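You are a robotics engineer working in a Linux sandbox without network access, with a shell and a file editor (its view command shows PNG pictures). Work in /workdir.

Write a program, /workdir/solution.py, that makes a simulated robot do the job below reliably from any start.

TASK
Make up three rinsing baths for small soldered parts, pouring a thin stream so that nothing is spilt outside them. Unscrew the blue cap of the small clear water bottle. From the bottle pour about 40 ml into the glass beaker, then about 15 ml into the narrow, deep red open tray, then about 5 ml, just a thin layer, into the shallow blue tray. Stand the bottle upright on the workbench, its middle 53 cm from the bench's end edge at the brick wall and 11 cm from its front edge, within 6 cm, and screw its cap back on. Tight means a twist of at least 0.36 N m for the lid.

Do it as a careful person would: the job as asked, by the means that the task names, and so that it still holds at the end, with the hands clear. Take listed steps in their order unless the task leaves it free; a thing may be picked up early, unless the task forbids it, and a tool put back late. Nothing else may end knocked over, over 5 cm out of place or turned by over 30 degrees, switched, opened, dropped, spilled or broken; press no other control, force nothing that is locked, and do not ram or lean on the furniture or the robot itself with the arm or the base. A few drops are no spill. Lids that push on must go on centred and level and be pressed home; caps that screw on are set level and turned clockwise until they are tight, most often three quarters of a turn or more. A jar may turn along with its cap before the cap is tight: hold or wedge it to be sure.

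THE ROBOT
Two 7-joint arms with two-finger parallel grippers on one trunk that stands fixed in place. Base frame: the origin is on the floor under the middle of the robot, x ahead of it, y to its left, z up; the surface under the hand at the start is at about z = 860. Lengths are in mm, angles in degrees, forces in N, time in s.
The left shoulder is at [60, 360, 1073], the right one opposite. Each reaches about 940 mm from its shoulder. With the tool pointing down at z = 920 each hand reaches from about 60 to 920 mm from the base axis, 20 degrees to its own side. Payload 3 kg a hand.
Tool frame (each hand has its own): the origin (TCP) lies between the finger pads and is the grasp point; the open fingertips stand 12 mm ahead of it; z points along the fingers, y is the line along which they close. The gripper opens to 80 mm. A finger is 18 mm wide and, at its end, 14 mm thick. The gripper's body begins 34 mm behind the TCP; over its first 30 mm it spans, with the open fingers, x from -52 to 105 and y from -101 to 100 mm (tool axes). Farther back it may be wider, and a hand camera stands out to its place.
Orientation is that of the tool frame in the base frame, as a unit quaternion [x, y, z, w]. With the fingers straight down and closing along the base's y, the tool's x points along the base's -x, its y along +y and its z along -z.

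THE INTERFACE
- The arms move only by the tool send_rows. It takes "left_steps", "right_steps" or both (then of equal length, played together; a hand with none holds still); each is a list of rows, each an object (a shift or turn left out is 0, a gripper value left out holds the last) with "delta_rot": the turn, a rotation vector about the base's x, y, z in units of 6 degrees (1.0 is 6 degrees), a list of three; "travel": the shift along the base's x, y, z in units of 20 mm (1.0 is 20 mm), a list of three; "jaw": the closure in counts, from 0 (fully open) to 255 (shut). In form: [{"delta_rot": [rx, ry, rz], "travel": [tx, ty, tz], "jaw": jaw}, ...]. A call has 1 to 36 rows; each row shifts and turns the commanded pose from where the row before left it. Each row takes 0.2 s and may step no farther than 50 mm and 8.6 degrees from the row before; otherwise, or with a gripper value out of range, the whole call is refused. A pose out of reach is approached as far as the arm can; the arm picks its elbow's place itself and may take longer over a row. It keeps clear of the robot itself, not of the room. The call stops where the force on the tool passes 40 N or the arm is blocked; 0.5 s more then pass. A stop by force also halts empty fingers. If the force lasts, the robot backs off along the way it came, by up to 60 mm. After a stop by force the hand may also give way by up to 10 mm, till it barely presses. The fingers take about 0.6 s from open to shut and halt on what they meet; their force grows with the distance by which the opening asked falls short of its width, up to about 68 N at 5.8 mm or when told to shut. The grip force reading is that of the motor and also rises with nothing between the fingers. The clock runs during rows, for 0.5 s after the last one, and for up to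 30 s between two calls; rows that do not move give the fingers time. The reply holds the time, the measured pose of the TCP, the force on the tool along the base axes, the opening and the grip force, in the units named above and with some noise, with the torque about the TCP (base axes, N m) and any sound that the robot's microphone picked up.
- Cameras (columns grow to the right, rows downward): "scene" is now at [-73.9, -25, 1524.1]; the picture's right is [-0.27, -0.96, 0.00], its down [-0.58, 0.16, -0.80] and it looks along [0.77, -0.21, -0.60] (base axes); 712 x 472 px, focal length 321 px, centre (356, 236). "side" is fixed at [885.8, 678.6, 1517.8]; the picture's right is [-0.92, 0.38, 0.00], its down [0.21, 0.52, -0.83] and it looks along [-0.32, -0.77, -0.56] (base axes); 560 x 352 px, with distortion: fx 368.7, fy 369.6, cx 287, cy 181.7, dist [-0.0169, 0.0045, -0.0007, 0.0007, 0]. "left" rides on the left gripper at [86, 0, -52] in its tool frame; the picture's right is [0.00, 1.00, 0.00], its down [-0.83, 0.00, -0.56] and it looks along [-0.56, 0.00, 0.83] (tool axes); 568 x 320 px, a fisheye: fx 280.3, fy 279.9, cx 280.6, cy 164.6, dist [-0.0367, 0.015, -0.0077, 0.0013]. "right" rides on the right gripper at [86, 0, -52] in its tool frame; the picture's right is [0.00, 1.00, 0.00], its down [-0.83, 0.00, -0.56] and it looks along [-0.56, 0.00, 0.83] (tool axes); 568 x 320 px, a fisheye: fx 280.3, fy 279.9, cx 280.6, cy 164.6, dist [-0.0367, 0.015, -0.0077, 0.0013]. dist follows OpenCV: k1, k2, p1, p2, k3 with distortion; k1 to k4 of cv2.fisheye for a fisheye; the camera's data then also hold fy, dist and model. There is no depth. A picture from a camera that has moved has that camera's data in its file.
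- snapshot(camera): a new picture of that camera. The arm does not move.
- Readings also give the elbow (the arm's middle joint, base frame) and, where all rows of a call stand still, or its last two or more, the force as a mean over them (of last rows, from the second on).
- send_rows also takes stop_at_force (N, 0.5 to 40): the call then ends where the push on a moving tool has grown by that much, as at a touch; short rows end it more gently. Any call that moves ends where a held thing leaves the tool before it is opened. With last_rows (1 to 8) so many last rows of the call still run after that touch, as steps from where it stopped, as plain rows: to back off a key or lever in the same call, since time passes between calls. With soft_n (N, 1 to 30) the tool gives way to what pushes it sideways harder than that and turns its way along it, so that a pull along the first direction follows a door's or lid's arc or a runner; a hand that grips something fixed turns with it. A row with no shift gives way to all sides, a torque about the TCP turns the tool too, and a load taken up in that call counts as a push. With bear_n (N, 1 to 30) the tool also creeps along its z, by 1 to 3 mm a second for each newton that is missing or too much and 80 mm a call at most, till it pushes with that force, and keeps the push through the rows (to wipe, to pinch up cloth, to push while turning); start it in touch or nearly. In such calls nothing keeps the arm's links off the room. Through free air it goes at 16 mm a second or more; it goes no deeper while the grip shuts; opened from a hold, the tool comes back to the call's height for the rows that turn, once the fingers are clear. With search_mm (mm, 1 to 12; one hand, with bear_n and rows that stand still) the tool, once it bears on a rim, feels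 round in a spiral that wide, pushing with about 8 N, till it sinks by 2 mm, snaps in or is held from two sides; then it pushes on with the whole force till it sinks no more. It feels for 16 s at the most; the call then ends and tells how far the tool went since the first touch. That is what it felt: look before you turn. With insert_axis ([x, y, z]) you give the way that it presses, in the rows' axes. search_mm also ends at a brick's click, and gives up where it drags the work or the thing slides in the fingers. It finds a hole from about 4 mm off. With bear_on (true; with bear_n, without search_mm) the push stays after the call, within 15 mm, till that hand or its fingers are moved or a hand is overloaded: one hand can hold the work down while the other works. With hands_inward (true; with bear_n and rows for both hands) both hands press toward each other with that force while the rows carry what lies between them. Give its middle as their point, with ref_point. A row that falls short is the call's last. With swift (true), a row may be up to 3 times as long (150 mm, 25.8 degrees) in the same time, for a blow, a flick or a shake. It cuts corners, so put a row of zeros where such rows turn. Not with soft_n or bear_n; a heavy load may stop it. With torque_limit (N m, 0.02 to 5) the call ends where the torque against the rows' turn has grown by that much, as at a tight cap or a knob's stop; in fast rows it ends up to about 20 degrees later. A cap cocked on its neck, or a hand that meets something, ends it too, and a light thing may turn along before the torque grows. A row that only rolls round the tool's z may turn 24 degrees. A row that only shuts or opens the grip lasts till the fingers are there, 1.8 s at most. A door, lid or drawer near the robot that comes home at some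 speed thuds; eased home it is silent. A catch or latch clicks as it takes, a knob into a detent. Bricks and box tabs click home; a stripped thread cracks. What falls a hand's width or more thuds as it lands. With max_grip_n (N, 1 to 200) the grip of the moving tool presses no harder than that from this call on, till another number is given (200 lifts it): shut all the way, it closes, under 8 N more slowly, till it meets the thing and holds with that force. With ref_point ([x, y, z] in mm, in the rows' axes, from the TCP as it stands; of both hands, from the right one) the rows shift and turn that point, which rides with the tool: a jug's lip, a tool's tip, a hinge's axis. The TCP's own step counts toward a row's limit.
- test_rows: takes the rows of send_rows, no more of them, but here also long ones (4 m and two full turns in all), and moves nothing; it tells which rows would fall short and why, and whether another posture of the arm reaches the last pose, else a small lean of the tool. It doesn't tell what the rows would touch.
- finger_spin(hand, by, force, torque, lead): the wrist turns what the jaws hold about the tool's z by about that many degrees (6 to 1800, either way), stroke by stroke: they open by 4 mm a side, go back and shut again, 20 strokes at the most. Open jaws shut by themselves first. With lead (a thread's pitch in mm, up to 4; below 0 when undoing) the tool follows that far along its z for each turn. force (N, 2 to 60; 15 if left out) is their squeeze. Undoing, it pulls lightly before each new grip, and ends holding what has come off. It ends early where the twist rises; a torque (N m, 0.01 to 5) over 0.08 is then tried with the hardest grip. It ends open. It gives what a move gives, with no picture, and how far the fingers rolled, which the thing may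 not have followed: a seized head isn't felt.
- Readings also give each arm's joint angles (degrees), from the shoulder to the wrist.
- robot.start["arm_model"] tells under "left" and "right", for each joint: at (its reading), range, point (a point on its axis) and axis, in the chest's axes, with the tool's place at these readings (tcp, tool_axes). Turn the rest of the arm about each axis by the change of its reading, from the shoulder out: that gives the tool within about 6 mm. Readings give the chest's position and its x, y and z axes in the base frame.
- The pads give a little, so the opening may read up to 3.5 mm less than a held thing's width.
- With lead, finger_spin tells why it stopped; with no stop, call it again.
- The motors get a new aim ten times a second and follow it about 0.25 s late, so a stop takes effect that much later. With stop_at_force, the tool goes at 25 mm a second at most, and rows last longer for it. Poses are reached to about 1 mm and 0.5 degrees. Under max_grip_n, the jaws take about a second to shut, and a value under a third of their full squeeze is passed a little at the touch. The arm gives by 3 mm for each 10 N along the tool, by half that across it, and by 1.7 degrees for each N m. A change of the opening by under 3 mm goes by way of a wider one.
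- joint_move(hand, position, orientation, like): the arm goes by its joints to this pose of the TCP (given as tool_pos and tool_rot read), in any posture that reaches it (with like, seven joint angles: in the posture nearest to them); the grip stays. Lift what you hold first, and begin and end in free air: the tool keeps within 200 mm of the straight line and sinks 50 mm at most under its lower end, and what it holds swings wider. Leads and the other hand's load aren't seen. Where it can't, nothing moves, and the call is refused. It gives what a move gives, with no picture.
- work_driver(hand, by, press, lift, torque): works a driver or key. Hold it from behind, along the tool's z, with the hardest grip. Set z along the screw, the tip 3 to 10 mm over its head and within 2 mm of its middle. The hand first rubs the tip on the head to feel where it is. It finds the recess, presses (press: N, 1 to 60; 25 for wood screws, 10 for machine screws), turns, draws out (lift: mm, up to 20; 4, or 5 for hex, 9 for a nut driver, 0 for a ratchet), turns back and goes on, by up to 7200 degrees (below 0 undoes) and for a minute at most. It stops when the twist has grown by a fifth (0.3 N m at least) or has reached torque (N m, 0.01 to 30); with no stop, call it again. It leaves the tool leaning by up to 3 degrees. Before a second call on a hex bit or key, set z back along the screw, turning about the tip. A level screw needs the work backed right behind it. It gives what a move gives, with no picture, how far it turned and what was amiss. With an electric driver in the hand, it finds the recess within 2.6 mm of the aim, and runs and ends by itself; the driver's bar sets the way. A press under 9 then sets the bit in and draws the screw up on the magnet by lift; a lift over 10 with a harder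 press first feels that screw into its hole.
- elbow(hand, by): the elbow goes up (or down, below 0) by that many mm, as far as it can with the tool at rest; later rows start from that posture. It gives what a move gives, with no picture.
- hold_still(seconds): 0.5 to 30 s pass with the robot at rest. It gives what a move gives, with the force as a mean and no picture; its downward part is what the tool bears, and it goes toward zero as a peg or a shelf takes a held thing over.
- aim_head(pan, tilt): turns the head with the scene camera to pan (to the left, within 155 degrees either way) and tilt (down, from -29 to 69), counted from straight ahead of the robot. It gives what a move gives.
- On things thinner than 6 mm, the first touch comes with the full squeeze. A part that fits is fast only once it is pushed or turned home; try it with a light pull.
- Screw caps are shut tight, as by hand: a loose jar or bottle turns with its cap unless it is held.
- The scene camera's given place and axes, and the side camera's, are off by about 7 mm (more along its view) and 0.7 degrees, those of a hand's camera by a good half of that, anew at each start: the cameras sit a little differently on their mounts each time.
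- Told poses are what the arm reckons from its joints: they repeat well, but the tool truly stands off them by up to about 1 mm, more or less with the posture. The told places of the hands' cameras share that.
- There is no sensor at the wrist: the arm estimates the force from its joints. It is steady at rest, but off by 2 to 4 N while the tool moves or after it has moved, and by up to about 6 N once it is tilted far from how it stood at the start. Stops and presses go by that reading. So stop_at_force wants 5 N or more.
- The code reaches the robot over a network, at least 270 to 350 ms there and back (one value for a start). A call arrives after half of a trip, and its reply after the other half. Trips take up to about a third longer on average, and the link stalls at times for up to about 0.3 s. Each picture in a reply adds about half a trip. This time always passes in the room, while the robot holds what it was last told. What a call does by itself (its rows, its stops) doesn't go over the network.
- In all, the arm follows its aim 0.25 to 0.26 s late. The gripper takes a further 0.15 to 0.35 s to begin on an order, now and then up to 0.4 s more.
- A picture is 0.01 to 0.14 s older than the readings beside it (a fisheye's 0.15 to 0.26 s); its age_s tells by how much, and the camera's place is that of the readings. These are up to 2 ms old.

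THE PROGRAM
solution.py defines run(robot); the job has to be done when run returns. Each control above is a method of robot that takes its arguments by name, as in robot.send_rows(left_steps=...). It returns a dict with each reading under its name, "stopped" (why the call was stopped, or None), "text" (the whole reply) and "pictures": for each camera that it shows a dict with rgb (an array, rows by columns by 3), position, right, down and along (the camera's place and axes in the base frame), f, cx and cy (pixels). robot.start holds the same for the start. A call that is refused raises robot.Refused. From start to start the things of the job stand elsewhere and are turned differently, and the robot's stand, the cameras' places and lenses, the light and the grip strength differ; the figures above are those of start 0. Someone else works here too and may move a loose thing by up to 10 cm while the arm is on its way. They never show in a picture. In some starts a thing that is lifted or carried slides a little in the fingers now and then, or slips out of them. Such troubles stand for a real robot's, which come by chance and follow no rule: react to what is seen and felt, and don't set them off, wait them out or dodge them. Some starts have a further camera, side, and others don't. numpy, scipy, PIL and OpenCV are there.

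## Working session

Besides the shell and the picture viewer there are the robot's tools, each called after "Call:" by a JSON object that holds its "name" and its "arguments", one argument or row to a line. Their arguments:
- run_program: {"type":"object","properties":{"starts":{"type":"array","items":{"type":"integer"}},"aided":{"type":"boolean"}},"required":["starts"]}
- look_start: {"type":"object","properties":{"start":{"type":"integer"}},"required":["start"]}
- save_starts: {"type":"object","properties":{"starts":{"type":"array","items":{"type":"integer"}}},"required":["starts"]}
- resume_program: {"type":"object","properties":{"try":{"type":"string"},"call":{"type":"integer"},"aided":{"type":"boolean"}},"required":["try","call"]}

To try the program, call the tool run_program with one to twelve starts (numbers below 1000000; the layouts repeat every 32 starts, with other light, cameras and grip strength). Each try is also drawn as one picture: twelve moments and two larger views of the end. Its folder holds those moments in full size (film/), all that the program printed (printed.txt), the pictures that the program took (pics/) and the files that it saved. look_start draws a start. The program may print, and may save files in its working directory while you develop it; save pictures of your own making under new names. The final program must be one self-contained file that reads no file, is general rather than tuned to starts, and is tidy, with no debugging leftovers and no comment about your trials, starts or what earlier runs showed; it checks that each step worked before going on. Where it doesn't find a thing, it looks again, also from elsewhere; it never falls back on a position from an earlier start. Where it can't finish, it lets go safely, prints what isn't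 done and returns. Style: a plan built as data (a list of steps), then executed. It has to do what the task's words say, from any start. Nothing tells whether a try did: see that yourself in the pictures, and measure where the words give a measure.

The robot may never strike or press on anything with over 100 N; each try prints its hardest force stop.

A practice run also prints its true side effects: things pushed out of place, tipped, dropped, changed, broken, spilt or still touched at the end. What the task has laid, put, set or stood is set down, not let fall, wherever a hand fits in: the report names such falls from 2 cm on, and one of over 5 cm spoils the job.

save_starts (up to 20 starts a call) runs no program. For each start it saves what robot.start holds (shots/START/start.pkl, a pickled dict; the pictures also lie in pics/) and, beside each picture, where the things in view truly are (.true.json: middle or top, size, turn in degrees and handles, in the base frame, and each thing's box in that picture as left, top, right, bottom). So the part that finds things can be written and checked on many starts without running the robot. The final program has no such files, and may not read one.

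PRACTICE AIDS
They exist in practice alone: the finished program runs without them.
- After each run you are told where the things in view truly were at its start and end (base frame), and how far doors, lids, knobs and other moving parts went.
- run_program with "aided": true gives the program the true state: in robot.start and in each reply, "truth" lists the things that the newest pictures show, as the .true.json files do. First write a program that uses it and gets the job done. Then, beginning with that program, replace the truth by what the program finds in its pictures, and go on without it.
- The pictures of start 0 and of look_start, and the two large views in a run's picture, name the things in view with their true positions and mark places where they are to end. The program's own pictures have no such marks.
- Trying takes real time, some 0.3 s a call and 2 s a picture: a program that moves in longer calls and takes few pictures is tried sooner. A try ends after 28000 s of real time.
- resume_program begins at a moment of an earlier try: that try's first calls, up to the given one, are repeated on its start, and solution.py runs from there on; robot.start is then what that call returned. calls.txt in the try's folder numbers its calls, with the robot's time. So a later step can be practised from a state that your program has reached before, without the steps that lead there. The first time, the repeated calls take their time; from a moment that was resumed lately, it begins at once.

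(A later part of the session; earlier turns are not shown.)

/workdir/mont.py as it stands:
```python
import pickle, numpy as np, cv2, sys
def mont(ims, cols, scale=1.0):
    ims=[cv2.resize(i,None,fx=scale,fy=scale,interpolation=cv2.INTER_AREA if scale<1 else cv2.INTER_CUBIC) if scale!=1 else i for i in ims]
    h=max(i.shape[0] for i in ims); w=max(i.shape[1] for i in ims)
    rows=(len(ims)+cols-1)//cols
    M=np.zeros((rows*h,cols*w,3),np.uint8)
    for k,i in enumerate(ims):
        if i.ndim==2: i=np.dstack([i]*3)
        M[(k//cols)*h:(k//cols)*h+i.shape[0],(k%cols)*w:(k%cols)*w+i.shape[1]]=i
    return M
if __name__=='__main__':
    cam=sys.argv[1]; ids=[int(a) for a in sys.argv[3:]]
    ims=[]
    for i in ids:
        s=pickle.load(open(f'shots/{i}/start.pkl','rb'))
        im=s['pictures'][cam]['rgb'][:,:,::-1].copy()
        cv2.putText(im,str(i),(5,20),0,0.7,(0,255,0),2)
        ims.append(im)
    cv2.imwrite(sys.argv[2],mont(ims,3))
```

```bash
cd /workdir && cat src/p2_vision.py
```

```text
# ---------------------------------------------------------------- pictures

CAMERA_PLACE = np.array([86.3, 0.0, -52.3])      # in the tool frame
CAMERA_AXES = np.array([[0, 1, 0], [-0.82686, 0, -0.56241], [-0.56241, 0, 0.82686]])


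class View:
    """A picture from a hand's fisheye camera, and where that camera and its tool stood."""

    def __init__(self, picture, mount=(0.0, 0.0, 0.0, 0.0)):
        self.picture = picture
        told = np.array([picture["right"], picture["down"], picture["along"]], float)
        self.place = np.array(picture["position"], float) + np.asarray(mount[:3]) @ told
        self.axes = turn(UP, mount[3]) @ told
        rot = Rotation.from_matrix(told.T @ CAMERA_AXES).as_matrix()
        self.tool = (picture["position"] - rot @ CAMERA_PLACE, rot)
        self.focal = np.array([picture["f"], picture["fy"]], float)
        self.centre = np.array([picture["cx"], picture["cy"]], float)
        self.lens = np.r_[np.array(picture["dist"][:4])[::-1], 1.0]
        self.size = np.array(picture["rgb"].shape[1::-1])

    @cached_property
    def rgb(self):
        """The picture, with the colour cast of its bright parts taken out."""
        rgb = self.picture["rgb"].astype(np.float32)
        top = rgb.max(-1)
        pale = (top > 0.5 * np.percentile(top, 90)) & (top < 250) & (rgb.min(-1) > 0.72 * top)
        if pale.sum() < 500:
            return rgb
        cast = np.median(rgb[pale] / top[pale, None], axis=0)
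        return rgb * (cast.mean() / cast).astype(np.float32)

    @cached_property
    def light(self):
        return np.log(self.picture["rgb"].astype(np.float32).mean(-1) + 10)

    def tint(self, colour, blur=0.6):
        """How red or blue each pixel is, whatever its brightness: 0 for grey."""
        rgb = cv2.GaussianBlur(self.rgb, (0, 0), blur)
        return excess(rgb, colour) / (rgb.sum(-1) + 40)

    def pixels(self, points):
        seen = (np.asarray(points, float) - self.place) @ self.axes.T
        off = np.hypot(seen[..., 0], seen[..., 1]) + 1e-9
        angle = np.arctan2(off, seen[..., 2])
        scale = angle * np.polyval(self.lens, np.minimum(angle, 1.2) ** 2) / off
        return seen[..., :2] * scale[..., None] * self.focal + self.centre

    def rays(self, pixels):
        flat = (np.asarray(pixels, float) - self.centre) / self.focal
        off = np.linalg.norm(flat, axis=-1, keepdims=True) + 1e-9
        angle = off
        for _ in range(6):
            angle = off / np.polyval(self.lens, angle ** 2)
        return np.concatenate([flat * np.sin(angle) / off, np.cos(angle)], -1) @ self.axes

    def meet(self, ray, height):
        """Where a ray from the camera is this high over the bench."""
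        return self.place + ray * (BENCH_Z + height - self.place[2]) / ray[2]

    def holds(self, pixels, margin=2):
        inside = ((pixels >= margin) & (pixels < self.size - 1 - margin)).all(-1)
        return inside & (np.linalg.norm((pixels - self.centre) / self.focal, axis=-1) < 1.0)

    def sample(self, image, points):
        return sample(image, self.pixels(points))


def sample(image, pixels):
    return ndimage.map_coordinates(image, [pixels[..., 1], pixels[..., 0]], order=1, mode="nearest")


def peak(values):
    """The place of the greatest value, to a fraction of a step."""
    i = int(np.clip(np.argmax(values), 1, len(values) - 2))
    before, here, after = values[i - 1:i + 2]
    return i + float(np.clip(0.5 * (after - before) / max(2 * here - before - after, 1e-9), -1, 1))


# ---------------------------------------------------------------- a hand's camera on its mount

PAD_HALF, PAD_TIP, PAD_ROOT, PAD_THICK = 9.0, 12.0, -10.0, 9.0


def pad_edges(opening):
    """Points on the outline of the two dark finger pads, and their outward ways (tool frame)."""
    points, outward = [], []
    for side in (-1, 1):
        inner, outer = side * opening / 2, side * (opening / 2 + PAD_THICK)
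        for s in np.linspace(0.2, 0.8, 7):
            y, z = inner + s * (outer - inner), PAD_ROOT + s * (PAD_TIP - PAD_ROOT)
            points += [(PAD_HALF, y, PAD_TIP), (-PAD_HALF, y, PAD_ROOT), (PAD_HALF, outer, z)]
            outward += [(0, 0, 1), (0, 0, -1), (0, side, 0)]
    return np.array(points), np.array(outward, float)


def find_mount(pictures, opening=80.0):
    """How the camera sits off its told place (shift and roll), from the pads in its pictures."""
    pose = View(pictures[-1]).tool
    lights = [View(picture).light for picture in pictures]
    light = cv2.GaussianBlur(np.max(lights, axis=0), (0, 0), 0.8)
    points, outward = pad_edges(opening)
    points, outward = pose[0] + points @ pose[1].T, outward @ pose[1].T

    def outline(mount):
        view = View(pictures[-1], mount)
        at = view.pixels(points)
        return at, unit(view.pixels(points + outward) - at)

    best = (-np.inf, None)
    shifts = grid(np.arange(-26, 27), np.arange(-26, 27)).reshape(-1, 1, 2)
    for depth in np.arange(-9, 9.1, 1.5):
        at, out = outline((0, 0, depth, 0))
        step = sample(light, at + 2 * out + shifts) - sample(light, at - 2 * out + shifts)
        score = np.clip(step, -0.3, 0.5).mean(1)
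        best = max(best, (score.max(), at + shifts[score.argmax()]), key=lambda item: item[0])
    mount = least_squares(lambda m: (outline(m)[0] - best[1]).ravel(), np.zeros(4)).x
    offsets = np.arange(-3, 3.1, 0.5)
    for _ in range(2):
        at, out = outline(mount)
        across = sample(np.exp(light), at[:, None] + offsets[:, None] * out[:, None])
        edge = at + out * np.array([[offsets[0] + 0.5 * peak(np.gradient(a))] for a in across])
        fit = least_squares(lambda m: ((outline(m)[0] - edge) * out).sum(1), mount,
                            loss="cauchy", f_scale=0.4)
        mount = fit.x
    return mount if best[0] > 0.3 and np.median(np.abs(fit.fun)) < 0.7 else None


# ---------------------------------------------------------------- the bench

class Bench:
    """The bench top's frame: depth from its front edge, and distance from its end at the wall."""

    def __init__(self, corner, angle):
        self.corner, self.angle = np.asarray(corner, float), angle
        self.axes = yaw(angle)[:2, :2]

    def point(self, local, height=0.0):
        xy = self.corner + np.asarray(local, float) @ self.axes.T
        return np.concatenate([xy, np.full(xy.shape[:-1] + (1,), BENCH_Z + height)], -1)

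    def local(self, points):
        return (np.asarray(points, float)[..., :2] - self.corner) @ self.axes


def edge_points(view, lines):
    """Where each line of points first passes from the dark beyond the bench on to its white top."""
    pixels = view.pixels(lines)
    grey = sample(view.rgb.min(-1), pixels)
    seen = view.holds(pixels)
    white = np.percentile(grey[seen], 85) if seen.any() else 255
    found = []
    for line, values, ok in zip(lines, grey, seen):
        run = np.convolve((values > 0.62 * white) & ok, np.ones(20), "valid") == 20
        i = int(run.argmax())
        if run.any() and i > 16 and ok[i - 16] and values[i - 16:i - 8].min() < 0.55 * white:
            top = np.median(values[i + 8:i + 20])
            found.append(line[i + int(np.argmax(values[i:] > 0.87 * top)) - 1, :2])
    return np.reshape(found, (-1, 2))


def front_edge(view):
    """Slope and offset (x against y) of the bench's front edge, or None."""
    lines = Bench((0, 0), 0).point(grid(np.arange(-500, 600, 15), np.arange(350, 900, 2))[..., ::-1])
    x, y = edge_points(view, lines).T
    if len(x) < 20:
        return None
    fit = least_squares(lambda p: p[0] * y + p[1] - x, (0.0, np.median(x)), loss="cauchy",
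                        f_scale=2, x_scale=(0.01, 1))
    return fit.x if (np.abs(fit.fun) < 5).sum() >= 20 else None


def end_edge(view, bench):
    """How far along the front edge the bench ends, or None."""
    lines = bench.point(grid(np.arange(130, 400, 8), np.arange(-850, -100, 2)))
    ends = bench.local(edge_points(view, lines))[:, 1]
    agree = np.abs(ends[:, None] - ends) < 6
    if len(ends) == 0 or agree.sum(1).max() < 10:
        return None
    return float(np.median(ends[agree[agree.sum(1).argmax()]]))


def find_bench(views):
    lines = [line for line in map(front_edge, views) if line is not None]
    if not lines:
        return None
    slope, offset = np.mean(lines, axis=0)
    bench = Bench((offset, 0), -math.degrees(math.atan(slope)))
    ends = [end for end in (end_edge(view, bench) for view in views) if end is not None]
    if not ends:
        return None
    end = np.mean([end for end in ends if end < min(ends) + 25])
    return Bench(bench.point((0, end))[:2], bench.angle)


# ---------------------------------------------------------------- the things

def block(length, width, height):
    return np.array([(x * length / 2, y * width / 2, z * height)
                     for x in (-1, 1) for y in (-1, 1) for z in (0, 1)])


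RING_Z, LIP_Z, CAP_Z = 131.3, 148.0, 135.0      # over the bottle's foot
BEAKER_RADIUS, BEAKER_HEIGHT = 35.0, 95.0
RING_CORE, RING_TUBE, INNER_RADIUS = 13.1, 0.95, 26.5
RING = drum(RING_CORE + RING_TUBE, -0.7, 0.7)
CAP = np.vstack([drum(15.2, 1.0, 15.0), drum(14.4, 0.0, 16.0)])

Shape = namedtuple("Shape", "colour points turns")
SHAPES = {
    "red tray": Shape("red", block(50, 34, 20), True),
    "blue tray": Shape("blue", block(60, 50, 8), True),
    "capped bottle": Shape("blue", np.vstack([CAP + CAP_Z * UP, RING + RING_Z * UP]), False),
    "open bottle": Shape("blue", RING + RING_Z * UP, False),
    "cap": Shape("blue", CAP, False),
}
Sighting = namedtuple("Sighting", "xy angle doubt")


class Patch:
    """A coloured patch in a picture, held as how far its outline reaches in each direction."""

    ways = circle(1.0, n=36)[:, :2]

    def __init__(self, view, outline):
        self.view = view
        self.whole = bool(view.holds(outline).all())
        rays = view.rays(outline)
        self.ray = unit(rays.mean(0))
        sideways = unit(np.cross(self.ray, view.axes[1]))
        self.axes = np.array([sideways, np.cross(self.ray, sideways), self.ray])
        self.reach = self.support(view.place + rays)

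    def support(self, points):
        seen = (points - self.view.place) @ self.axes.T
        return ((seen[:, :2] / np.maximum(seen[:, 2:], 1e-3)) @ self.ways.T).max(0)

    def facing(self, direction, degrees):
        """Which of the directions lie within so many degrees of this one in space."""
        return self.ways @ unit(self.axes[:2] @ direction) > math.cos(math.radians(degrees))

    def misfit(self, points):
        """By how many pixels a body's outline differs from the patch's, in each direction."""
        return (self.support(points) - self.reach) * self.view.focal[0]


def excess(rgb, colour):
    """By how much red or blue outweighs the other colours."""
    r, g, b = np.moveaxis(rgb, -1, 0)
    return b - r if colour == "blue" else r - np.maximum(g, b)


def patches(view, colour):
    rgb = cv2.GaussianBlur(view.rgb, (0, 0), 0.6)
    labels, _ = ndimage.label(view.tint(colour) > 0.09)
    for i, box in enumerate(ndimage.find_objects(labels), 1):
        box = tuple(slice(max(s.start - 4, 0), s.stop + 4) for s in box)
        mine = labels[box] == i
        if mine.sum() < 40:
            continue
        amount = excess(rgb[box], colour)
        full = ndimage.maximum_filter(np.where(mine, amount, 0), 7)
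        share = np.where(ndimage.binary_dilation(mine, iterations=3), amount / (full + 1e-9), 0)
        fine = cv2.resize(share, None, fx=4, fy=4, interpolation=cv2.INTER_LINEAR)
        dots = cv2.findNonZero((fine > 0.5).astype(np.uint8))
        yield Patch(view, (cv2.convexHull(dots)[:, 0] - 1.5) / 4 + (box[1].start, box[0].start))


def fit_shape(patch, name):
    """Where the thing stands if this patch is its outline, or None if it cannot be."""
    shape, view = SHAPES[name], patch.view
    height = shape.points[:, 2].mean()
    if not patch.whole or patch.ray[2] > -0.15:
        return None
    start = view.meet(patch.ray, height)
    pixel = np.linalg.norm(start - view.place) / view.focal[0]
    used = patch.facing(-UP, 115) if name == "open bottle" else slice(None)

    def misfit(p):
        return patch.misfit(shape.points @ yaw(p[2]).T + on_bench(p[:2]))[used] + p[3]

    if abs(misfit((*start[:2], 0, 0)).mean()) * pixel > 8:
        return None
    fits = [least_squares(misfit, (*start[:2], angle, 0), loss="soft_l1", f_scale=0.7)
            for angle in ((0, 45, 90, 135) if shape.turns else (0,))]
    fit = min(fits, key=lambda f: f.cost)
    rough, swollen = np.sqrt(np.mean(fit.fun ** 2)) * pixel, abs(fit.x[3] + 1.3) * pixel
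    if rough > 0.6 + 0.5 * pixel or swollen > 1.2 + 1.3 * pixel:
        return None
    return Sighting(fit.x[:2], wrap(fit.x[2], 180), (pixel + rough) / -patch.ray[2])


def find_beaker(view, bench, zone):
    """The beaker's thin dark rim, as the best circle of its size at its height."""
    reach = int(BEAKER_RADIUS) + 8
    local = grid(np.arange(zone[0] - reach, zone[1] + reach), np.arange(zone[2] - reach, zone[3] + reach))
    pixels = view.pixels(bench.point(local, BEAKER_HEIGHT))
    seen = view.holds(pixels).astype(np.float32)
    light = sample(view.light, pixels)
    uu, vv, uv = (ndimage.gaussian_filter(light, 1.5, order) for order in ((2, 0), (0, 2), (1, 1)))
    weight = seen / (np.sqrt(uu ** 2 + vv ** 2 + 2 * uv ** 2) + 0.004)
    du, dv = np.moveaxis(grid(np.arange(-reach, reach + 1.0), np.arange(-reach, reach + 1.0)), -1, 0)
    radius = np.hypot(du, dv) + 1e-9
    rim = np.exp(-0.5 * ((radius - BEAKER_RADIUS) / 0.9) ** 2)
    rim = rim / rim.sum() / radius ** 2
    score = sum(cv2.filter2D((part * weight).astype(np.float32), -1, (rim * way).astype(np.float32))
                for part, way in ((uu, du * du), (vv, dv * dv), (uv, 2 * du * dv)))
    score = score[reach:-reach, reach:-reach]
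    i, j = np.unravel_index(score.argmax(), score.shape)
    if score[i, j] < 0.25:
        return None
    place = bench.point((zone[0] + peak(score[:, j]), zone[2] + peak(score[i])), BEAKER_HEIGHT)
    way = place - view.place
    pixel = np.linalg.norm(way) / view.focal[0]
    return Sighting(place[:2], 0.0, pixel / -unit(way)[2] / score[i, j])


def find_thing(view, name, bench, zone):
    """The best sighting of a thing within a zone (depth from, to; distance from, to), or None."""
    if name == "beaker":
        return find_beaker(view, bench, zone)
    shape, found = SHAPES[name], []
    for patch in patches(view, shape.colour):
        depth, distance = bench.local(view.meet(patch.ray, shape.points[:, 2].mean()))
        if zone[0] <= depth <= zone[1] and zone[2] <= distance <= zone[3]:
            found.append(fit_shape(patch, name))
    return min(filter(None, found), key=lambda sighting: sighting.doubt, default=None)


def shows_tray(view, name, sighting, ring, axis):
    """Whether the tray's colour fills its place, as seen through the held bottle's neck."""
    shape = SHAPES[name]
    spots = grid(np.linspace(-0.8, 0.8, 11), np.linspace(-0.8, 0.8, 11), [1.0]).reshape(-1, 3)
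    spots = on_bench(sighting.xy) + (spots * shape.points.max(0)) @ yaw(sighting.angle).T
    rays = unit(spots - view.place)
    at_ring = view.place + rays * (((ring - view.place) @ axis) / (rays @ axis))[:, None]
    free = (np.abs(np.linalg.norm(at_ring - ring, axis=1) - 13) > 5) & view.holds(view.pixels(spots))
    coloured = view.sample(view.tint(shape.colour), spots[free]) > 0.035
    return free.sum() >= 12 and coloured.mean() > 0.75


def find_ring(view, near, axis, spread):
    """Where the blue ring on the bottle's neck is, within spread of near, or None."""
    toward = unit(np.cross(np.cross(axis, view.place - near), axis))
    radial = Rotation.from_rotvec(np.outer(np.linspace(-72, 72, 25), axis), degrees=True).apply(toward)
    sight = unit(near - view.place)
    pixel = np.linalg.norm(near - view.place) / view.focal[0]

    def outline(centre, beyond=0.0):
        core = centre + RING_CORE * radial
        outward = unit(np.cross(core - view.place, np.cross(axis, radial)))
        return view.pixels(core + (RING_TUBE + beyond) * outward)

    tint = view.tint("blue", 1.0)
    reach = np.arange(-spread, spread + pixel, min(2 * pixel, 0.8)) / pixel
    shifts = grid(reach, reach).reshape(-1, 1, 2)
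    best = (-np.inf, None)
    for depth in np.linspace(-spread, spread, 2 * math.ceil(spread / (60 * pixel ** 2)) + 1):
        inside, edge, outside, far = (outline(near + depth * sight, beyond)
                                      for beyond in (-0.7, 0, 0.5 + 1.5 * pixel, 3.8))
        around = np.maximum(sample(tint, outside + shifts), sample(tint, far + shifts))
        score = np.clip(sample(tint, inside + shifts) - np.maximum(around, 0), -0.1, 0.2).mean(1)
        best = max(best, (score.max(), edge + shifts[score.argmax()]), key=lambda item: item[0])
    if best[0] < 0.05:
        return None
    centre = least_squares(lambda c: (outline(c) - best[1]).ravel(), near).x
    offsets = np.arange(-3, 3.1, 0.25)
    channels = cv2.split(cv2.GaussianBlur(view.rgb, (0, 0), 0.7))
    for _ in range(3):
        at = outline(centre)
        out = unit(outline(centre, 1.0) - at)
        across = np.array([sample(c, at[:, None] + offsets[:, None] * out[:, None]) for c in channels])
        steep = ndimage.gaussian_filter1d(across, 2, order=1, mode="nearest")
        steep = np.linalg.norm(steep, axis=0)
        edge = at + out * np.array([[offsets[0] + 0.25 * peak(row)] for row in steep])
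        fit = least_squares(lambda c: ((outline(c) - edge) * out).sum(1), centre,
                            loss="cauchy", f_scale=0.3)
        centre = fit.x
    return centre if np.median(np.abs(fit.fun)) < 0.45 else None


def cap_outline(view):
    """Between which two angles of the picture's height the cap in the fingers lies, or None."""
    place, rot = view.tool
    way = unit(place + 5 * rot[:, 2] - view.place)
    near = [patch for patch in patches(view, "blue") if patch.ray @ way > 0.985]
    if not near:
        return None
    patch = max(near, key=lambda p: p.reach.mean())
    middle = math.degrees(math.asin(patch.ray @ view.axes[1]))
    ends = [patch.reach[patch.facing(sign * view.axes[1], 6)].mean() for sign in (-1, 1)]
    return middle + np.degrees(np.arctan(ends)) * (-1, 1)


def find_level(view, ring, axis, lowest, highest):
    """How high the water stands in the held bottle, from its greenish edge on the far wall."""
    away = unit(np.cross(np.cross(axis, ring - view.place), axis))
    around = Rotation.from_rotvec(np.outer(np.arange(-50, 51), axis), degrees=True).apply(away)
    wall = ring + INNER_RADIUS * (around - np.outer(around[:, 2] / axis[2], axis))
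    heights = np.arange(lowest - 3, highest + 3, 0.2)
    green = np.log((view.rgb[..., 1] + 10) / (view.rgb[..., 0] + 10))
    green = view.sample(green, wall + (heights - RING_Z)[:, None, None] * axis)
    steps = -ndimage.gaussian_filter(green, (4, 2), order=(1, 0))
    coloured = np.abs(ndimage.gaussian_filter(green, 2) - np.median(green)) > 0.2
    steps[ndimage.maximum_filter(coloured, (25, 9))] = 0
    middle = np.sort(steps[15:-15], axis=1)[:, 15:-25].mean(1)
    if middle.max() < 0.0012 or middle.argmax() in (0, len(middle) - 1):
        return None
    return heights[15] + 0.2 * peak(middle)
```

```bash
cd /workdir && cat dev/lib.py && cat dev/e7.py && ls runs dev v | head -150
```

```text
import sys,os,pickle,glob,json
sys.path.insert(0,'/workdir/dev'); sys.path.insert(0,'/workdir')
exec(''.join(open('/workdir/src/'+f).read() for f in sorted(os.listdir('/workdir/src')) if f.endswith('.py')))
from cam import start,truth
from mont import mont
def load(f):
    d=pickle.load(open(f if f.endswith('.pkl') else 'runs/'+f+'.pkl','rb')); return d['pic'],d['read']
def pose_of(rd,h): return np.array(rd[h+'_tool_pos']),Rotation.from_quat(rd[h+'_tool_rot']).as_matrix()
def run(robot):
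    k=Link(robot); L=Arm(k,'left'); R=Arm(k,'right')
    B=np.array(T(k,'water bottle')['centre'][:2]); W=T(k,'workbench right end')['top']; fx,ey=W[0]-190,W[1]-330
    L.go((np.array([450,450,1250.]),DOWN))
    Rg=yaw(-8)@LEVEL
    R.go((np.array([560,-170,1130.]),turn([1,0,-1],-90)@DOWN),(on_bench(B,200)-90*Rg[:,2],Rg)); short(R)
    R.go((on_bench(B,63)-90*Rg[:,2],Rg)); snap(k,'right','pre')
    R.go((on_bench(B,63),Rg),mm=15); R.reach(on_bench(B,63),Rg); snap(k,'right','at'); print(R.grip(50)); short(R); snap(k,'right','held')
    L.go((on_bench(B+[-50,100],260),yaw(-48)@DOWN),(on_bench(B,185),yaw(-48)@DOWN),opening=44); snap(k,'left','above')
    z=148
    L.go((on_bench(B,z),yaw(-48)@DOWN),mm=15); L.reach(on_bench(B,z),yaw(-48)@DOWN); short(L)
    for i in range(8):
        L.grip(45)
        s=L.follow([(on_bench(B,z+0.67),yaw(32)@DOWN)],degrees=8); z+=0.67; short(L,s); short(R)
        snap(k,'right','u%d'%i); print(T(k,'lid'),T(k,'water bottle')['yaw'])
        if i>=4:
            s=L.follow([L.shifted([0,0,8])],mm=2,stop_at_force=8); short(L,('pull',s))
            if not s: break
            L.go((on_bench(B,z),yaw(32)@DOWN))
        L.open(40); L.go((on_bench(B,z),yaw(-48)@DOWN))
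    L.go(L.shifted([0,0,40]),mm=10); snap(k,'right','open'); snap(k,'left','capheld')
    P=[fx+90,400]
    L.go((on_bench(B+[-50,150],200),yaw(20)@DOWN),(on_bench(P,200),DOWN)); L.go((on_bench(P,25),DOWN)); print(L.follow([L.shifted([0,0,-20])],mm=3,stop_at_force=6)); short(L)
    L.open(50); L.go(L.shifted([0,0,100])); snap(k,'left','capdown'); L.go((np.array([450,450,1250.]),DOWN))
dev:
base.py
cam.py
dbg.py
e1.py
e2.py
e3.py
e4.py
e5.py
e5b.py
e6.py
e7.py
e8.py
fit1.py
lib.py
study.py

runs:
003_start0
004_start0
005_start0
006_start0
007_start0
008_start0
009_start30
010_start30
011_start30
012_start20
013_start20

v:
a.png
b.png
c.png
```

View /workdir/start0/pics/000_scene.png

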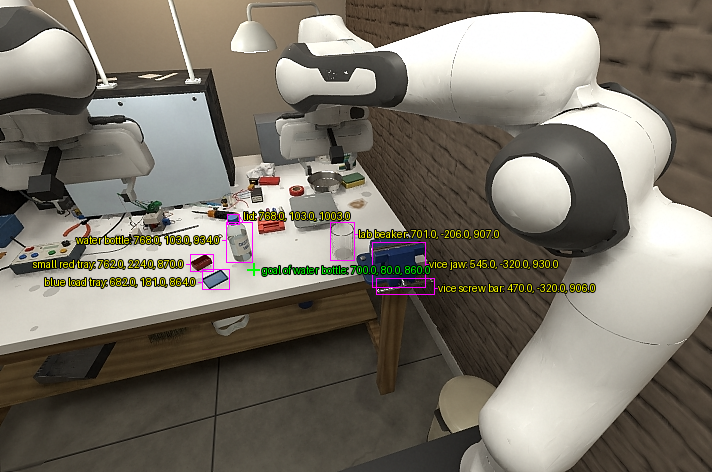

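View /workdir/runs/013_start20/film.png

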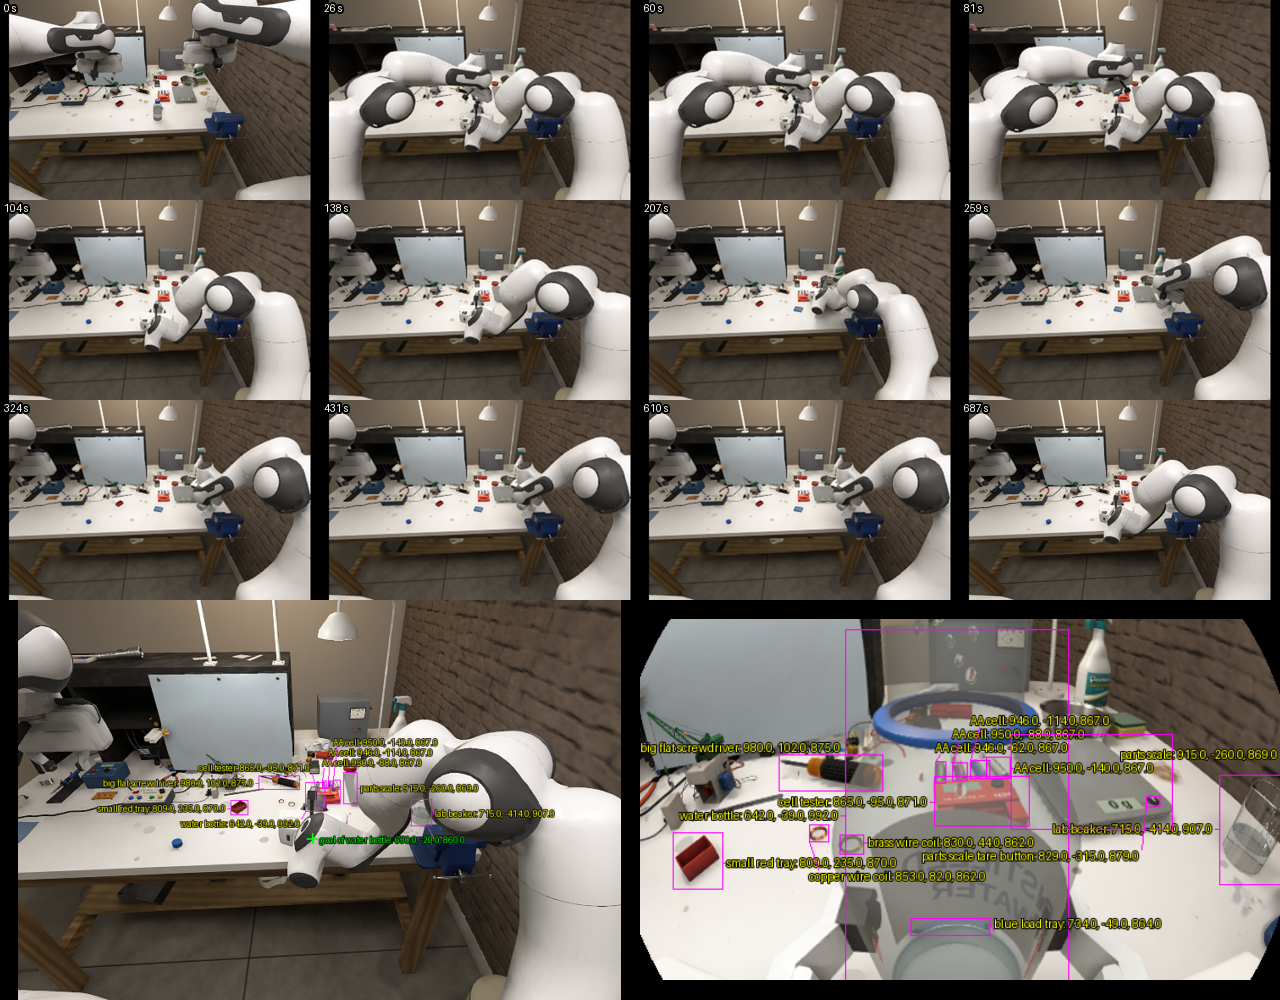

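```bash
cd /workdir && cat dev/e8.py && cat dev/cam.py && cat runs/013_start20/printed.txt | head -80; ls runs/013_start20 runs/012_start20 runs/009_start30 runs/010_start30 runs/011_start30
```

```text
def run(robot):
    k=Link(robot); L=Arm(k,'left'); R=Arm(k,'right')
    B=np.array([642,-39.]); fx,ey=540,-550; K=np.array([715,-414.])
    Rg=yaw(-8)@LEVEL
    R.reach(on_bench(B,63),Rg); R.open(); R.go((on_bench(B,63),Rg)); R.reach(on_bench(B,63),Rg); R.grip(50); short(R)
    def weigh(n):
        S=np.array([885,-240.]); Rs=yaw(-18)@LEVEL
        R.go((on_bench(B,110),Rg)); R.go((on_bench(S,110),Rs),mm=30); R.go((on_bench(S,63+25),Rs),mm=20)
        print(R.follow([R.shifted([0,0,-12])],mm=2,stop_at_force=6)); short(R,'scale')
        R.open(); a=R.aim; k.wait(2)
        R.go((a[0]-85*Rs[:,2]+[0,0,20],Rs),mm=15); snap(k,'right','w%d'%n); print(T(k,'water bottle'))
        a=(on_bench(S,63+18),Rs)
        R.go(a,mm=15); R.reach(*a); R.grip(50); short(R,'grasp'); snap(k,'right','s%d'%n); R.go(R.shifted([0,0,40]),mm=20); R.go((on_bench(B,120),Rg),mm=30)
    def gauge(n):
        R.go((on_bench(B,120),Rg),mm=15)
        for j,w in enumerate((0.5,4)):
            k.wait(w); snap(k,'right','g%s_%d'%(n,j))
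    lip=np.array([85,0,11.5]); psi=-50
    def pose(th):
        r=yaw(psi)@pitch(th)@LEVEL
        return on_bench(K,95+20+100*max(0,math.cos(math.radians(th))-0.1))-10*yaw(psi)[:,0]-r@lip,r
    def th(): return math.degrees(math.acos(R.pose[1][2,0]))
    def log(n): print('P',n,k.now['time_s'],round(th(),2),k.now['right_joint angles'])
    def pour(n,a,T_):
        via=(on_bench([640,-200],190),yaw(-30)@pitch(40)@LEVEL)
        R.go((on_bench(B,160),Rg),via,pose(70),mm=20,degrees=4); snap(k,'right','v%d'%n)
        R.go(*[pose(t) for t in np.linspace(71,80,10)],mm=5,degrees=2); k.wait(2); log(n)
        R.go(*[pose(t) for t in np.linspace(80.5,a,10)],mm=5,degrees=0.5); log(n)
        snap(k,'right','p%d_0'%n); log(n); k.wait(T_); log(n); snap(k,'right','p%d_1'%n); log(n)
        R.go(*[pose(t) for t in np.linspace(a-1,a-6,6)],mm=5,degrees=2,ease=False); log(n); k.wait(1)
        R.go(pose(70),mm=5,degrees=2)
        R.go(via,(on_bench(B,160),Rg),mm=20,degrees=4)
    weigh(0); gauge('0b')
    for n,(a,t) in enumerate(((85,10),(87,10),(88,30),(91,4),(91,20),(94,5)),1):
        pour(n,a,t); gauge('%da'%n); weigh(n); gauge('%db'%n)
import numpy as np, cv2, pickle, json, glob
class Cam:
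    def __init__(s,pic,dp=(0,0,0),dr=(0,0,0)):
        s.pic=pic; s.rgb=pic['rgb']; s.R=np.array([pic['right'],pic['down'],pic['along']],float)
        s.p=np.array(pic['position'],float)+s.R.T@np.array(dp,float)
        s.R=cv2.Rodrigues(np.radians(np.array(dr,float)))[0]@s.R
        s.f=np.array([pic['f'],pic.get('fy',pic['f'])]); s.c=np.array([pic['cx'],pic['cy']])
        s.model=pic.get('model'); s.k=np.array(pic.get('dist',[0,0,0,0,0]),float)
    def px(s,P):
        X=(np.asarray(P,float)-s.p)@s.R.T
        if s.model=='fisheye':
            r=np.hypot(X[...,0],X[...,1])+1e-9; t=np.arctan2(r,X[...,2]); t2=t*t
            d=t*(1+t2*(s.k[0]+t2*(s.k[1]+t2*(s.k[2]+t2*s.k[3]))))
            u=X[...,:2]*(d/r)[...,None]
        else:
            u=X[...,:2]/X[...,2:]; r2=(u*u).sum(-1,keepdims=True); u=u*(1+s.k[0]*r2+s.k[1]*r2*r2)
        return u*s.f+s.c
    def ray(s,uv):
        u=(np.asarray(uv,float)-s.c)/s.f
        if s.model=='fisheye':
            d=np.linalg.norm(u,axis=-1)+1e-9; t=d.copy()
            for _ in range(8):
                t2=t*t; t=d/(1+t2*(s.k[0]+t2*(s.k[1]+t2*(s.k[2]+t2*s.k[3]))))
            X=np.concatenate([u*(np.sin(t)/d)[...,None],np.cos(t)[...,None]],-1)
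        else:
            v=u.copy()
            for _ in range(5):
                r2=(v*v).sum(-1,keepdims=True); v=u/(1+s.k[0]*r2+s.k[1]*r2*r2)
            X=np.concatenate([v,np.ones_like(v[...,:1])],-1); X/=np.linalg.norm(X,axis=-1,keepdims=True)
        return X@s.R
    def hit(s,uv,z):
        d=s.ray(uv); return s.p+d*((z-s.p[2])/d[...,2])[...,None]
    def warp(s,P):
        m=s.px(P).astype(np.float32); return cv2.remap(s.rgb,m[...,0],m[...,1],cv2.INTER_CUBIC)
def plane(o,u,v,nu,nv):
    a,b=np.meshgrid(np.arange(nu),np.arange(nv)); return np.array(o,float)+a[...,None]*np.array(u,float)+b[...,None]*np.array(v,float)
def start(i): return pickle.load(open(f'shots/{i}/start.pkl','rb'))
def truth(i):
    T={}
    for f in glob.glob(f'shots/{i%32}/pics/*.true.json'):
        for t in json.load(open(f))['things']: T[t['name']]=t
    return T
def tri(*obs):
    A=np.zeros((3,3));b=np.zeros(3)
    for c,uv in obs:
        d=c.ray(np.array(uv,float)); M=np.eye(3)-np.outer(d,d); A+=M;b+=M@c.p
    return np.linalg.solve(A,b)
 right [642.7, -38.8, 922.2] [0.704, -0.048, 0.707, 0.047] [19.7, 32.8, 21.4, 121.7, -134.5, 79.0, -27.3] F [-2.4, 1.0, 3.5] [-0.29, 0.63, 0.36] w 55.0 48.8 t 107.5
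stopped in row 9 (right hand): the force on the tool changed by as much as was asked; the commanded pose now lies on the row's line, as far along as the tool got
scale right [885.4, -240.5, 940.2] [0.698, -0.112, 0.699, 0.112] [5.4, 49.7, 10.1, 84.2, -142.5, 54.6, -33.0] F [0.3, 0.1, 2.8] [-0.16, 0.51, 0.32] w 55.0 49.4 t 117.5
{'name': 'water bottle', 'centre': [885.0, -243.0, 952.0], 'size': [56.0, 56.0, 148.0], 'yaw': 43.0, 'tilt': 0, 'foot_top_z': [878.0, 1026.0]}
grasp right [885.1, -239.3, 940.7] [0.7, -0.111, 0.697, 0.11] [6.5, 49.4, 8.6, 84.1, -141.5, 53.4, -32.7] F [-1.2, 0.4, 2.2] [-0.07, 0.4, 0.35] w 55.0 49.5 t 132.3
P 1 158.1 79.88 [-8.8, 11.2, 12.5, 120.3, -15.1, 43.4, -115.9]
P 1 161.5 84.85 [-10.4, 12.2, 13.5, 118.3, -9.0, 46.6, -121.2]
P 1 161.5 84.85 [-10.4, 12.2, 13.5, 118.3, -9.0, 46.6, -121.2]
P 1 172.8 84.85 [-10.4, 12.2, 13.5, 118.3, -9.0, 46.6, -121.2]
P 1 172.8 84.85 [-10.4, 12.2, 13.5, 118.3, -9.0, 46.6, -121.2]
P 1 174.6 79.0 [-8.6, 10.9, 12.4, 120.9, -16.1, 42.6, -115.5]
stopped in row 9 (right hand): the force on the tool changed by as much as was asked; the commanded pose now lies on the row's line, as far along as the tool got
scale right [884.2, -240.7, 940.6] [0.699, -0.106, 0.699, 0.106] [6.0, 49.2, 9.1, 84.6, -142.9, 53.6, -31.9] F [0.3, -1.1, 5.0] [-0.07, 0.72, 0.42] w 55.0 49.2 t 202.8
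{'name': 'water bottle', 'centre': [885.0, -241.0, 952.0], 'size': [56.0, 56.0, 148.0], 'yaw': 44.0, 'tilt': 0, 'foot_top_z': [878.0, 1026.0]}
grasp right [885.5, -240.4, 941.0] [0.699, -0.109, 0.699, 0.109] [7.2, 49.3, 7.6, 84.0, -141.7, 53.2, -31.8] F [-0.2, 0.2, 4.2] [-0.04, 0.58, 0.27] w 55.0 49.2 t 217.8
P 2 243.6 79.74 [-8.5, 11.6, 12.3, 119.8, -15.7, 44.0, -115.9]
P 2 247.9 86.78 [-10.6, 12.9, 13.7, 116.4, -7.6, 49.7, -122.8]
P 2 247.9 86.78 [-10.6, 12.9, 13.7, 116.4, -7.6, 49.7, -122.8]
P 2 259.2 86.78 [-10.6, 12.9, 13.7, 116.4, -7.6, 49.7, -122.8]
P 2 259.2 86.78 [-10.6, 12.9, 13.7, 116.4, -7.6, 49.7, -122.8]
P 2 261.1 80.93 [-8.7, 11.8, 12.6, 119.3, -14.4, 44.9, -116.9]
stopped in row 9 (right hand): the force on the tool changed by as much as was asked; the commanded pose now lies on the row's line, as far along as the tool got
scale right [885.6, -240.0, 941.1] [0.698, -0.11, 0.699, 0.112] [6.6, 49.5, 8.6, 84.0, -141.8, 53.8, -32.6] F [-0.7, 0.6, 3.4] [-0.11, 0.52, 0.3] w 54.9 48.7 t 289.2
{'name': 'water bottle', 'centre': [886.0, -241.0, 952.0], 'size': [56.0, 56.0, 148.0], 'yaw': 44.0, 'tilt': 0, 'foot_top_z': [878.0, 1026.0]}
grasp right [885.6, -239.9, 940.9] [0.698, -0.111, 0.698, 0.111] [7.7, 49.4, 7.1, 83.9, -141.2, 53.4, -31.8] F [0.1, -2.7, 1.5] [-0.13, 0.4, 0.58] w 54.9 49.6 t 304.1
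P 3 329.7 80.25 [-6.3, 11.3, 9.9, 120.1, -14.1, 43.8, -116.9]
P 3 334.3 88.1 [-8.7, 12.7, 11.3, 116.1, -5.1, 50.2, -124.7]
P 3 334.3 88.1 [-8.7, 12.7, 11.3, 116.1, -5.1, 50.2, -124.7]
P 3 365.5 88.15 [-8.7, 12.7, 11.3, 116.1, -5.1, 50.3, -124.6]
P 3 365.5 88.15 [-8.7, 12.7, 11.3, 116.1, -5.1, 50.3, -124.6]
P 3 367.4 82.25 [-6.9, 11.6, 10.3, 119.4, -11.6, 44.9, -119.1]
stopped in row 9 (right hand): the force on the tool changed by as much as was asked; the commanded pose now lies on the row's line, as far along as the tool got
scale right [884.6, -240.5, 941.3] [0.699, -0.108, 0.699, 0.109] [7.2, 49.2, 7.6, 84.4, -142.0, 53.4, -31.9] F [1.3, 1.3, 3.3] [-0.16, 0.52, 0.21] w 54.9 48.8 t 395.9
{'name': 'water bottle', 'centre': [885.0, -241.0, 952.0], 'size': [56.0, 56.0, 148.0], 'yaw': 45.0, 'tilt': 0, 'foot_top_z': [878.0, 1026.0]}
grasp right [884.6, -240.5, 940.4] [0.698, -0.111, 0.698, 0.112] [8.4, 49.2, 6.2, 84.2, -140.8, 53.3, -31.7] F [-1.5, -0.9, 3.1] [-0.27, 0.67, 0.51] w 54.9 49.3 t 411.1
P 4 436.9 79.85 [-5.3, 11.4, 9.1, 119.9, -14.6, 44.0, -116.4]
P 4 442.7 91.09 [-8.8, 13.6, 11.0, 113.6, -2.4, 54.0, -126.9]
P 4 442.7 91.09 [-8.8, 13.6, 11.0, 113.6, -2.4, 54.0, -126.9]
P 4 448.0 91.09 [-8.8, 13.6, 11.0, 113.6, -2.4, 54.0, -126.9]
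P 4 448.0 91.09 [-8.8, 13.6, 11.0, 113.6, -2.4, 54.0, -126.9]
P 4 449.9 85.24 [-7.1, 12.5, 10.1, 117.5, -8.1, 47.7, -122.0]
stopped in row 9 (right hand): the force on the tool changed by as much as was asked; the commanded pose now lies on the row's line, as far along as the tool got
scale right [884.8, -241.1, 940.7] [0.699, -0.11, 0.698, 0.112] [8.1, 49.2, 6.5, 84.1, -140.8, 53.2, -31.9] F [-0.2, 0.0, 4.4] [-0.03, 0.61, 0.47] w 54.9 48.8 t 478.4
{'name': 'water bottle', 'centre': [885.0, -242.0, 952.0], 'size': [56.0, 56.0, 148.0], 'yaw': 45.0, 'tilt': 0, 'foot_top_z': [878.0, 1026.0]}
grasp right [885.2, -239.6, 941.0] [0.698, -0.109, 0.698, 0.112] [9.2, 49.3, 5.1, 83.8, -140.3, 52.7, -31.5] F [0.0, 0.2, 2.5] [-0.14, 0.61, 0.32] w 54.9 48.7 t 491.4
P 5 517.2 79.73 [-4.4, 11.3, 8.1, 120.2, -14.3, 43.4, -116.7]
P 5 523.1 91.23 [-7.9, 13.5, 10.1, 113.7, -1.8, 53.7, -127.1]
P 5 523.1 91.23 [-7.9, 13.5, 10.1, 113.7, -1.8, 53.7, -127.1]
P 5 544.4 91.23 [-7.9, 13.5, 10.1, 113.8, -1.8, 53.7, -127.1]
P 5 544.4 91.23 [-7.9, 13.5, 10.1, 113.8, -1.8, 53.7, -127.1]
P 5 546.4 85.28 [-6.0, 12.4, 9.1, 117.6, -8.0, 47.6, -121.8]
stopped in row 9 (right hand): the force on the tool changed by as much as was asked; the commanded pose now lies on the row's line, as far along as the tool got
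scale right [884.6, -240.5, 941.1] [0.699, -0.11, 0.698, 0.111] [8.7, 49.1, 5.7, 84.1, -140.6, 52.9, -31.6] F [-0.2, 0.9, 2.1] [-0.21, 0.45, 0.43] w 54.7 48.3 t 574.8
{'name': 'water bottle', 'centre': [885.0, -241.0, 952.0], 'size': [56.0, 56.0, 148.0], 'yaw': 45.0, 'tilt': 0, 'foot_top_z': [878.0, 1026.0]}
grasp right [885.2, -240.1, 940.8] [0.697, -0.112, 0.7, 0.11] [9.8, 49.3, 4.4, 83.9, -140.2, 52.8, -30.6] F [0.4, 0.0, 1.6] [-0.16, 0.4, 0.35] w 54.7 49.2 t 590.2
P 6 616.0 79.99 [-3.8, 11.1, 7.4, 120.4, -13.7, 43.2, -116.8]
P 6 623.0 94.05 [-8.0, 14.0, 9.6, 111.9, 1.0, 56.8, -129.3]
P 6 623.0 94.05 [-8.0, 14.0, 9.6, 111.9, 1.0, 56.8, -129.3]
P 6 629.3 94.0 [-8.0, 14.0, 9.6, 111.9, 0.9, 56.8, -129.3]
P 6 629.3 94.0 [-8.0, 14.0, 9.6, 111.9, 0.9, 56.8, -129.3]
P 6 631.2 88.1 [-6.3, 12.7, 9.0, 116.1, -4.4, 50.0, -124.9]
stopped in row 8 (right hand): the force on the tool changed by as much as was asked; the commanded pose now lies on the row's line, as far along as the tool got
scale right [884.7, -239.4, 940.9] [0.699, -0.109, 0.699, 0.109] [9.1, 49.1, 5.2, 84.1, -140.8, 52.6, -31.0] F [0.4, -0.7, 4.4] [-0.16, 0.56, 0.56] w 54.6 48.5 t 660.0
{'name': 'water bottle', 'centre': [885.0, -240.0, 952.0], 'size': [56.0, 56.0, 148.0], 'yaw': 46.0, 'tilt': 0, 'foot_top_z': [878.0, 1026.0]}
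grasp right [885.1, -240.0, 940.7] [0.698, -0.111, 0.698, 0.111] [10.1, 49.3, 4.0, 83.7, -139.8, 52.4, -30.8] F [-0.4, 1.8, 2.6] [-0.2, 0.6, 0.31] w 54.6 49.2 t 672.6
runs/009_start30:
at.pkl
calls.txt
film
film.png
held.pkl
pics
pre.pkl
printed.txt
solution.py

runs/010_start30:
above.pkl
calls.txt
capdown.pkl
capheld.pkl
film
film.png
open.pkl
pics
printed.txt
solution.py
u0.pkl
u1.pkl
u2.pkl
u3.pkl

runs/011_start30:
calls.txt
film
film.png
g0_0.pkl
g0_1.pkl
g0_2.pkl
pics
printed.txt
solution.py

runs/012_start20:
above.pkl
at.pkl
calls.txt
capdown.pkl
capheld.pkl
film
film.png
held.pkl
open.pkl
pics
pre.pkl
printed.txt
solution.py
u0.pkl
u1.pkl
u2.pkl
u3.pkl
u4.pkl

runs/013_start20:
calls.txt
film
film.png
g0b_0.pkl
g0b_1.pkl
g1a_0.pkl
g1a_1.pkl
g1b_0.pkl
g1b_1.pkl
g2a_0.pkl
g2a_1.pkl
g2b_0.pkl
g2b_1.pkl
g3a_0.pkl
g3a_1.pkl
g3b_0.pkl
g3b_1.pkl
g4a_0.pkl
g4a_1.pkl
g4b_0.pkl
g4b_1.pkl
g5a_0.pkl
g5a_1.pkl
g5b_0.pkl
g5b_1.pkl
g6a_0.pkl
g6a_1.pkl
g6b_0.pkl
g6b_1.pkl
p1_0.pkl
p1_1.pkl
p2_0.pkl
p2_1.pkl
p3_0.pkl
p3_1.pkl
p4_0.pkl
p4_1.pkl
p5_0.pkl
p5_1.pkl
p6_0.pkl
p6_1.pkl
pics
printed.txt
s0.pkl
s1.pkl
s2.pkl
s3.pkl
s4.pkl
s5.pkl
s6.pkl
solution.py
v1.pkl
v2.pkl
v3.pkl
v4.pkl
v5.pkl
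v6.pkl
w0.pkl
w1.pkl
w2.pkl
w3.pkl
w4.pkl
w5.pkl
w6.pkl
```

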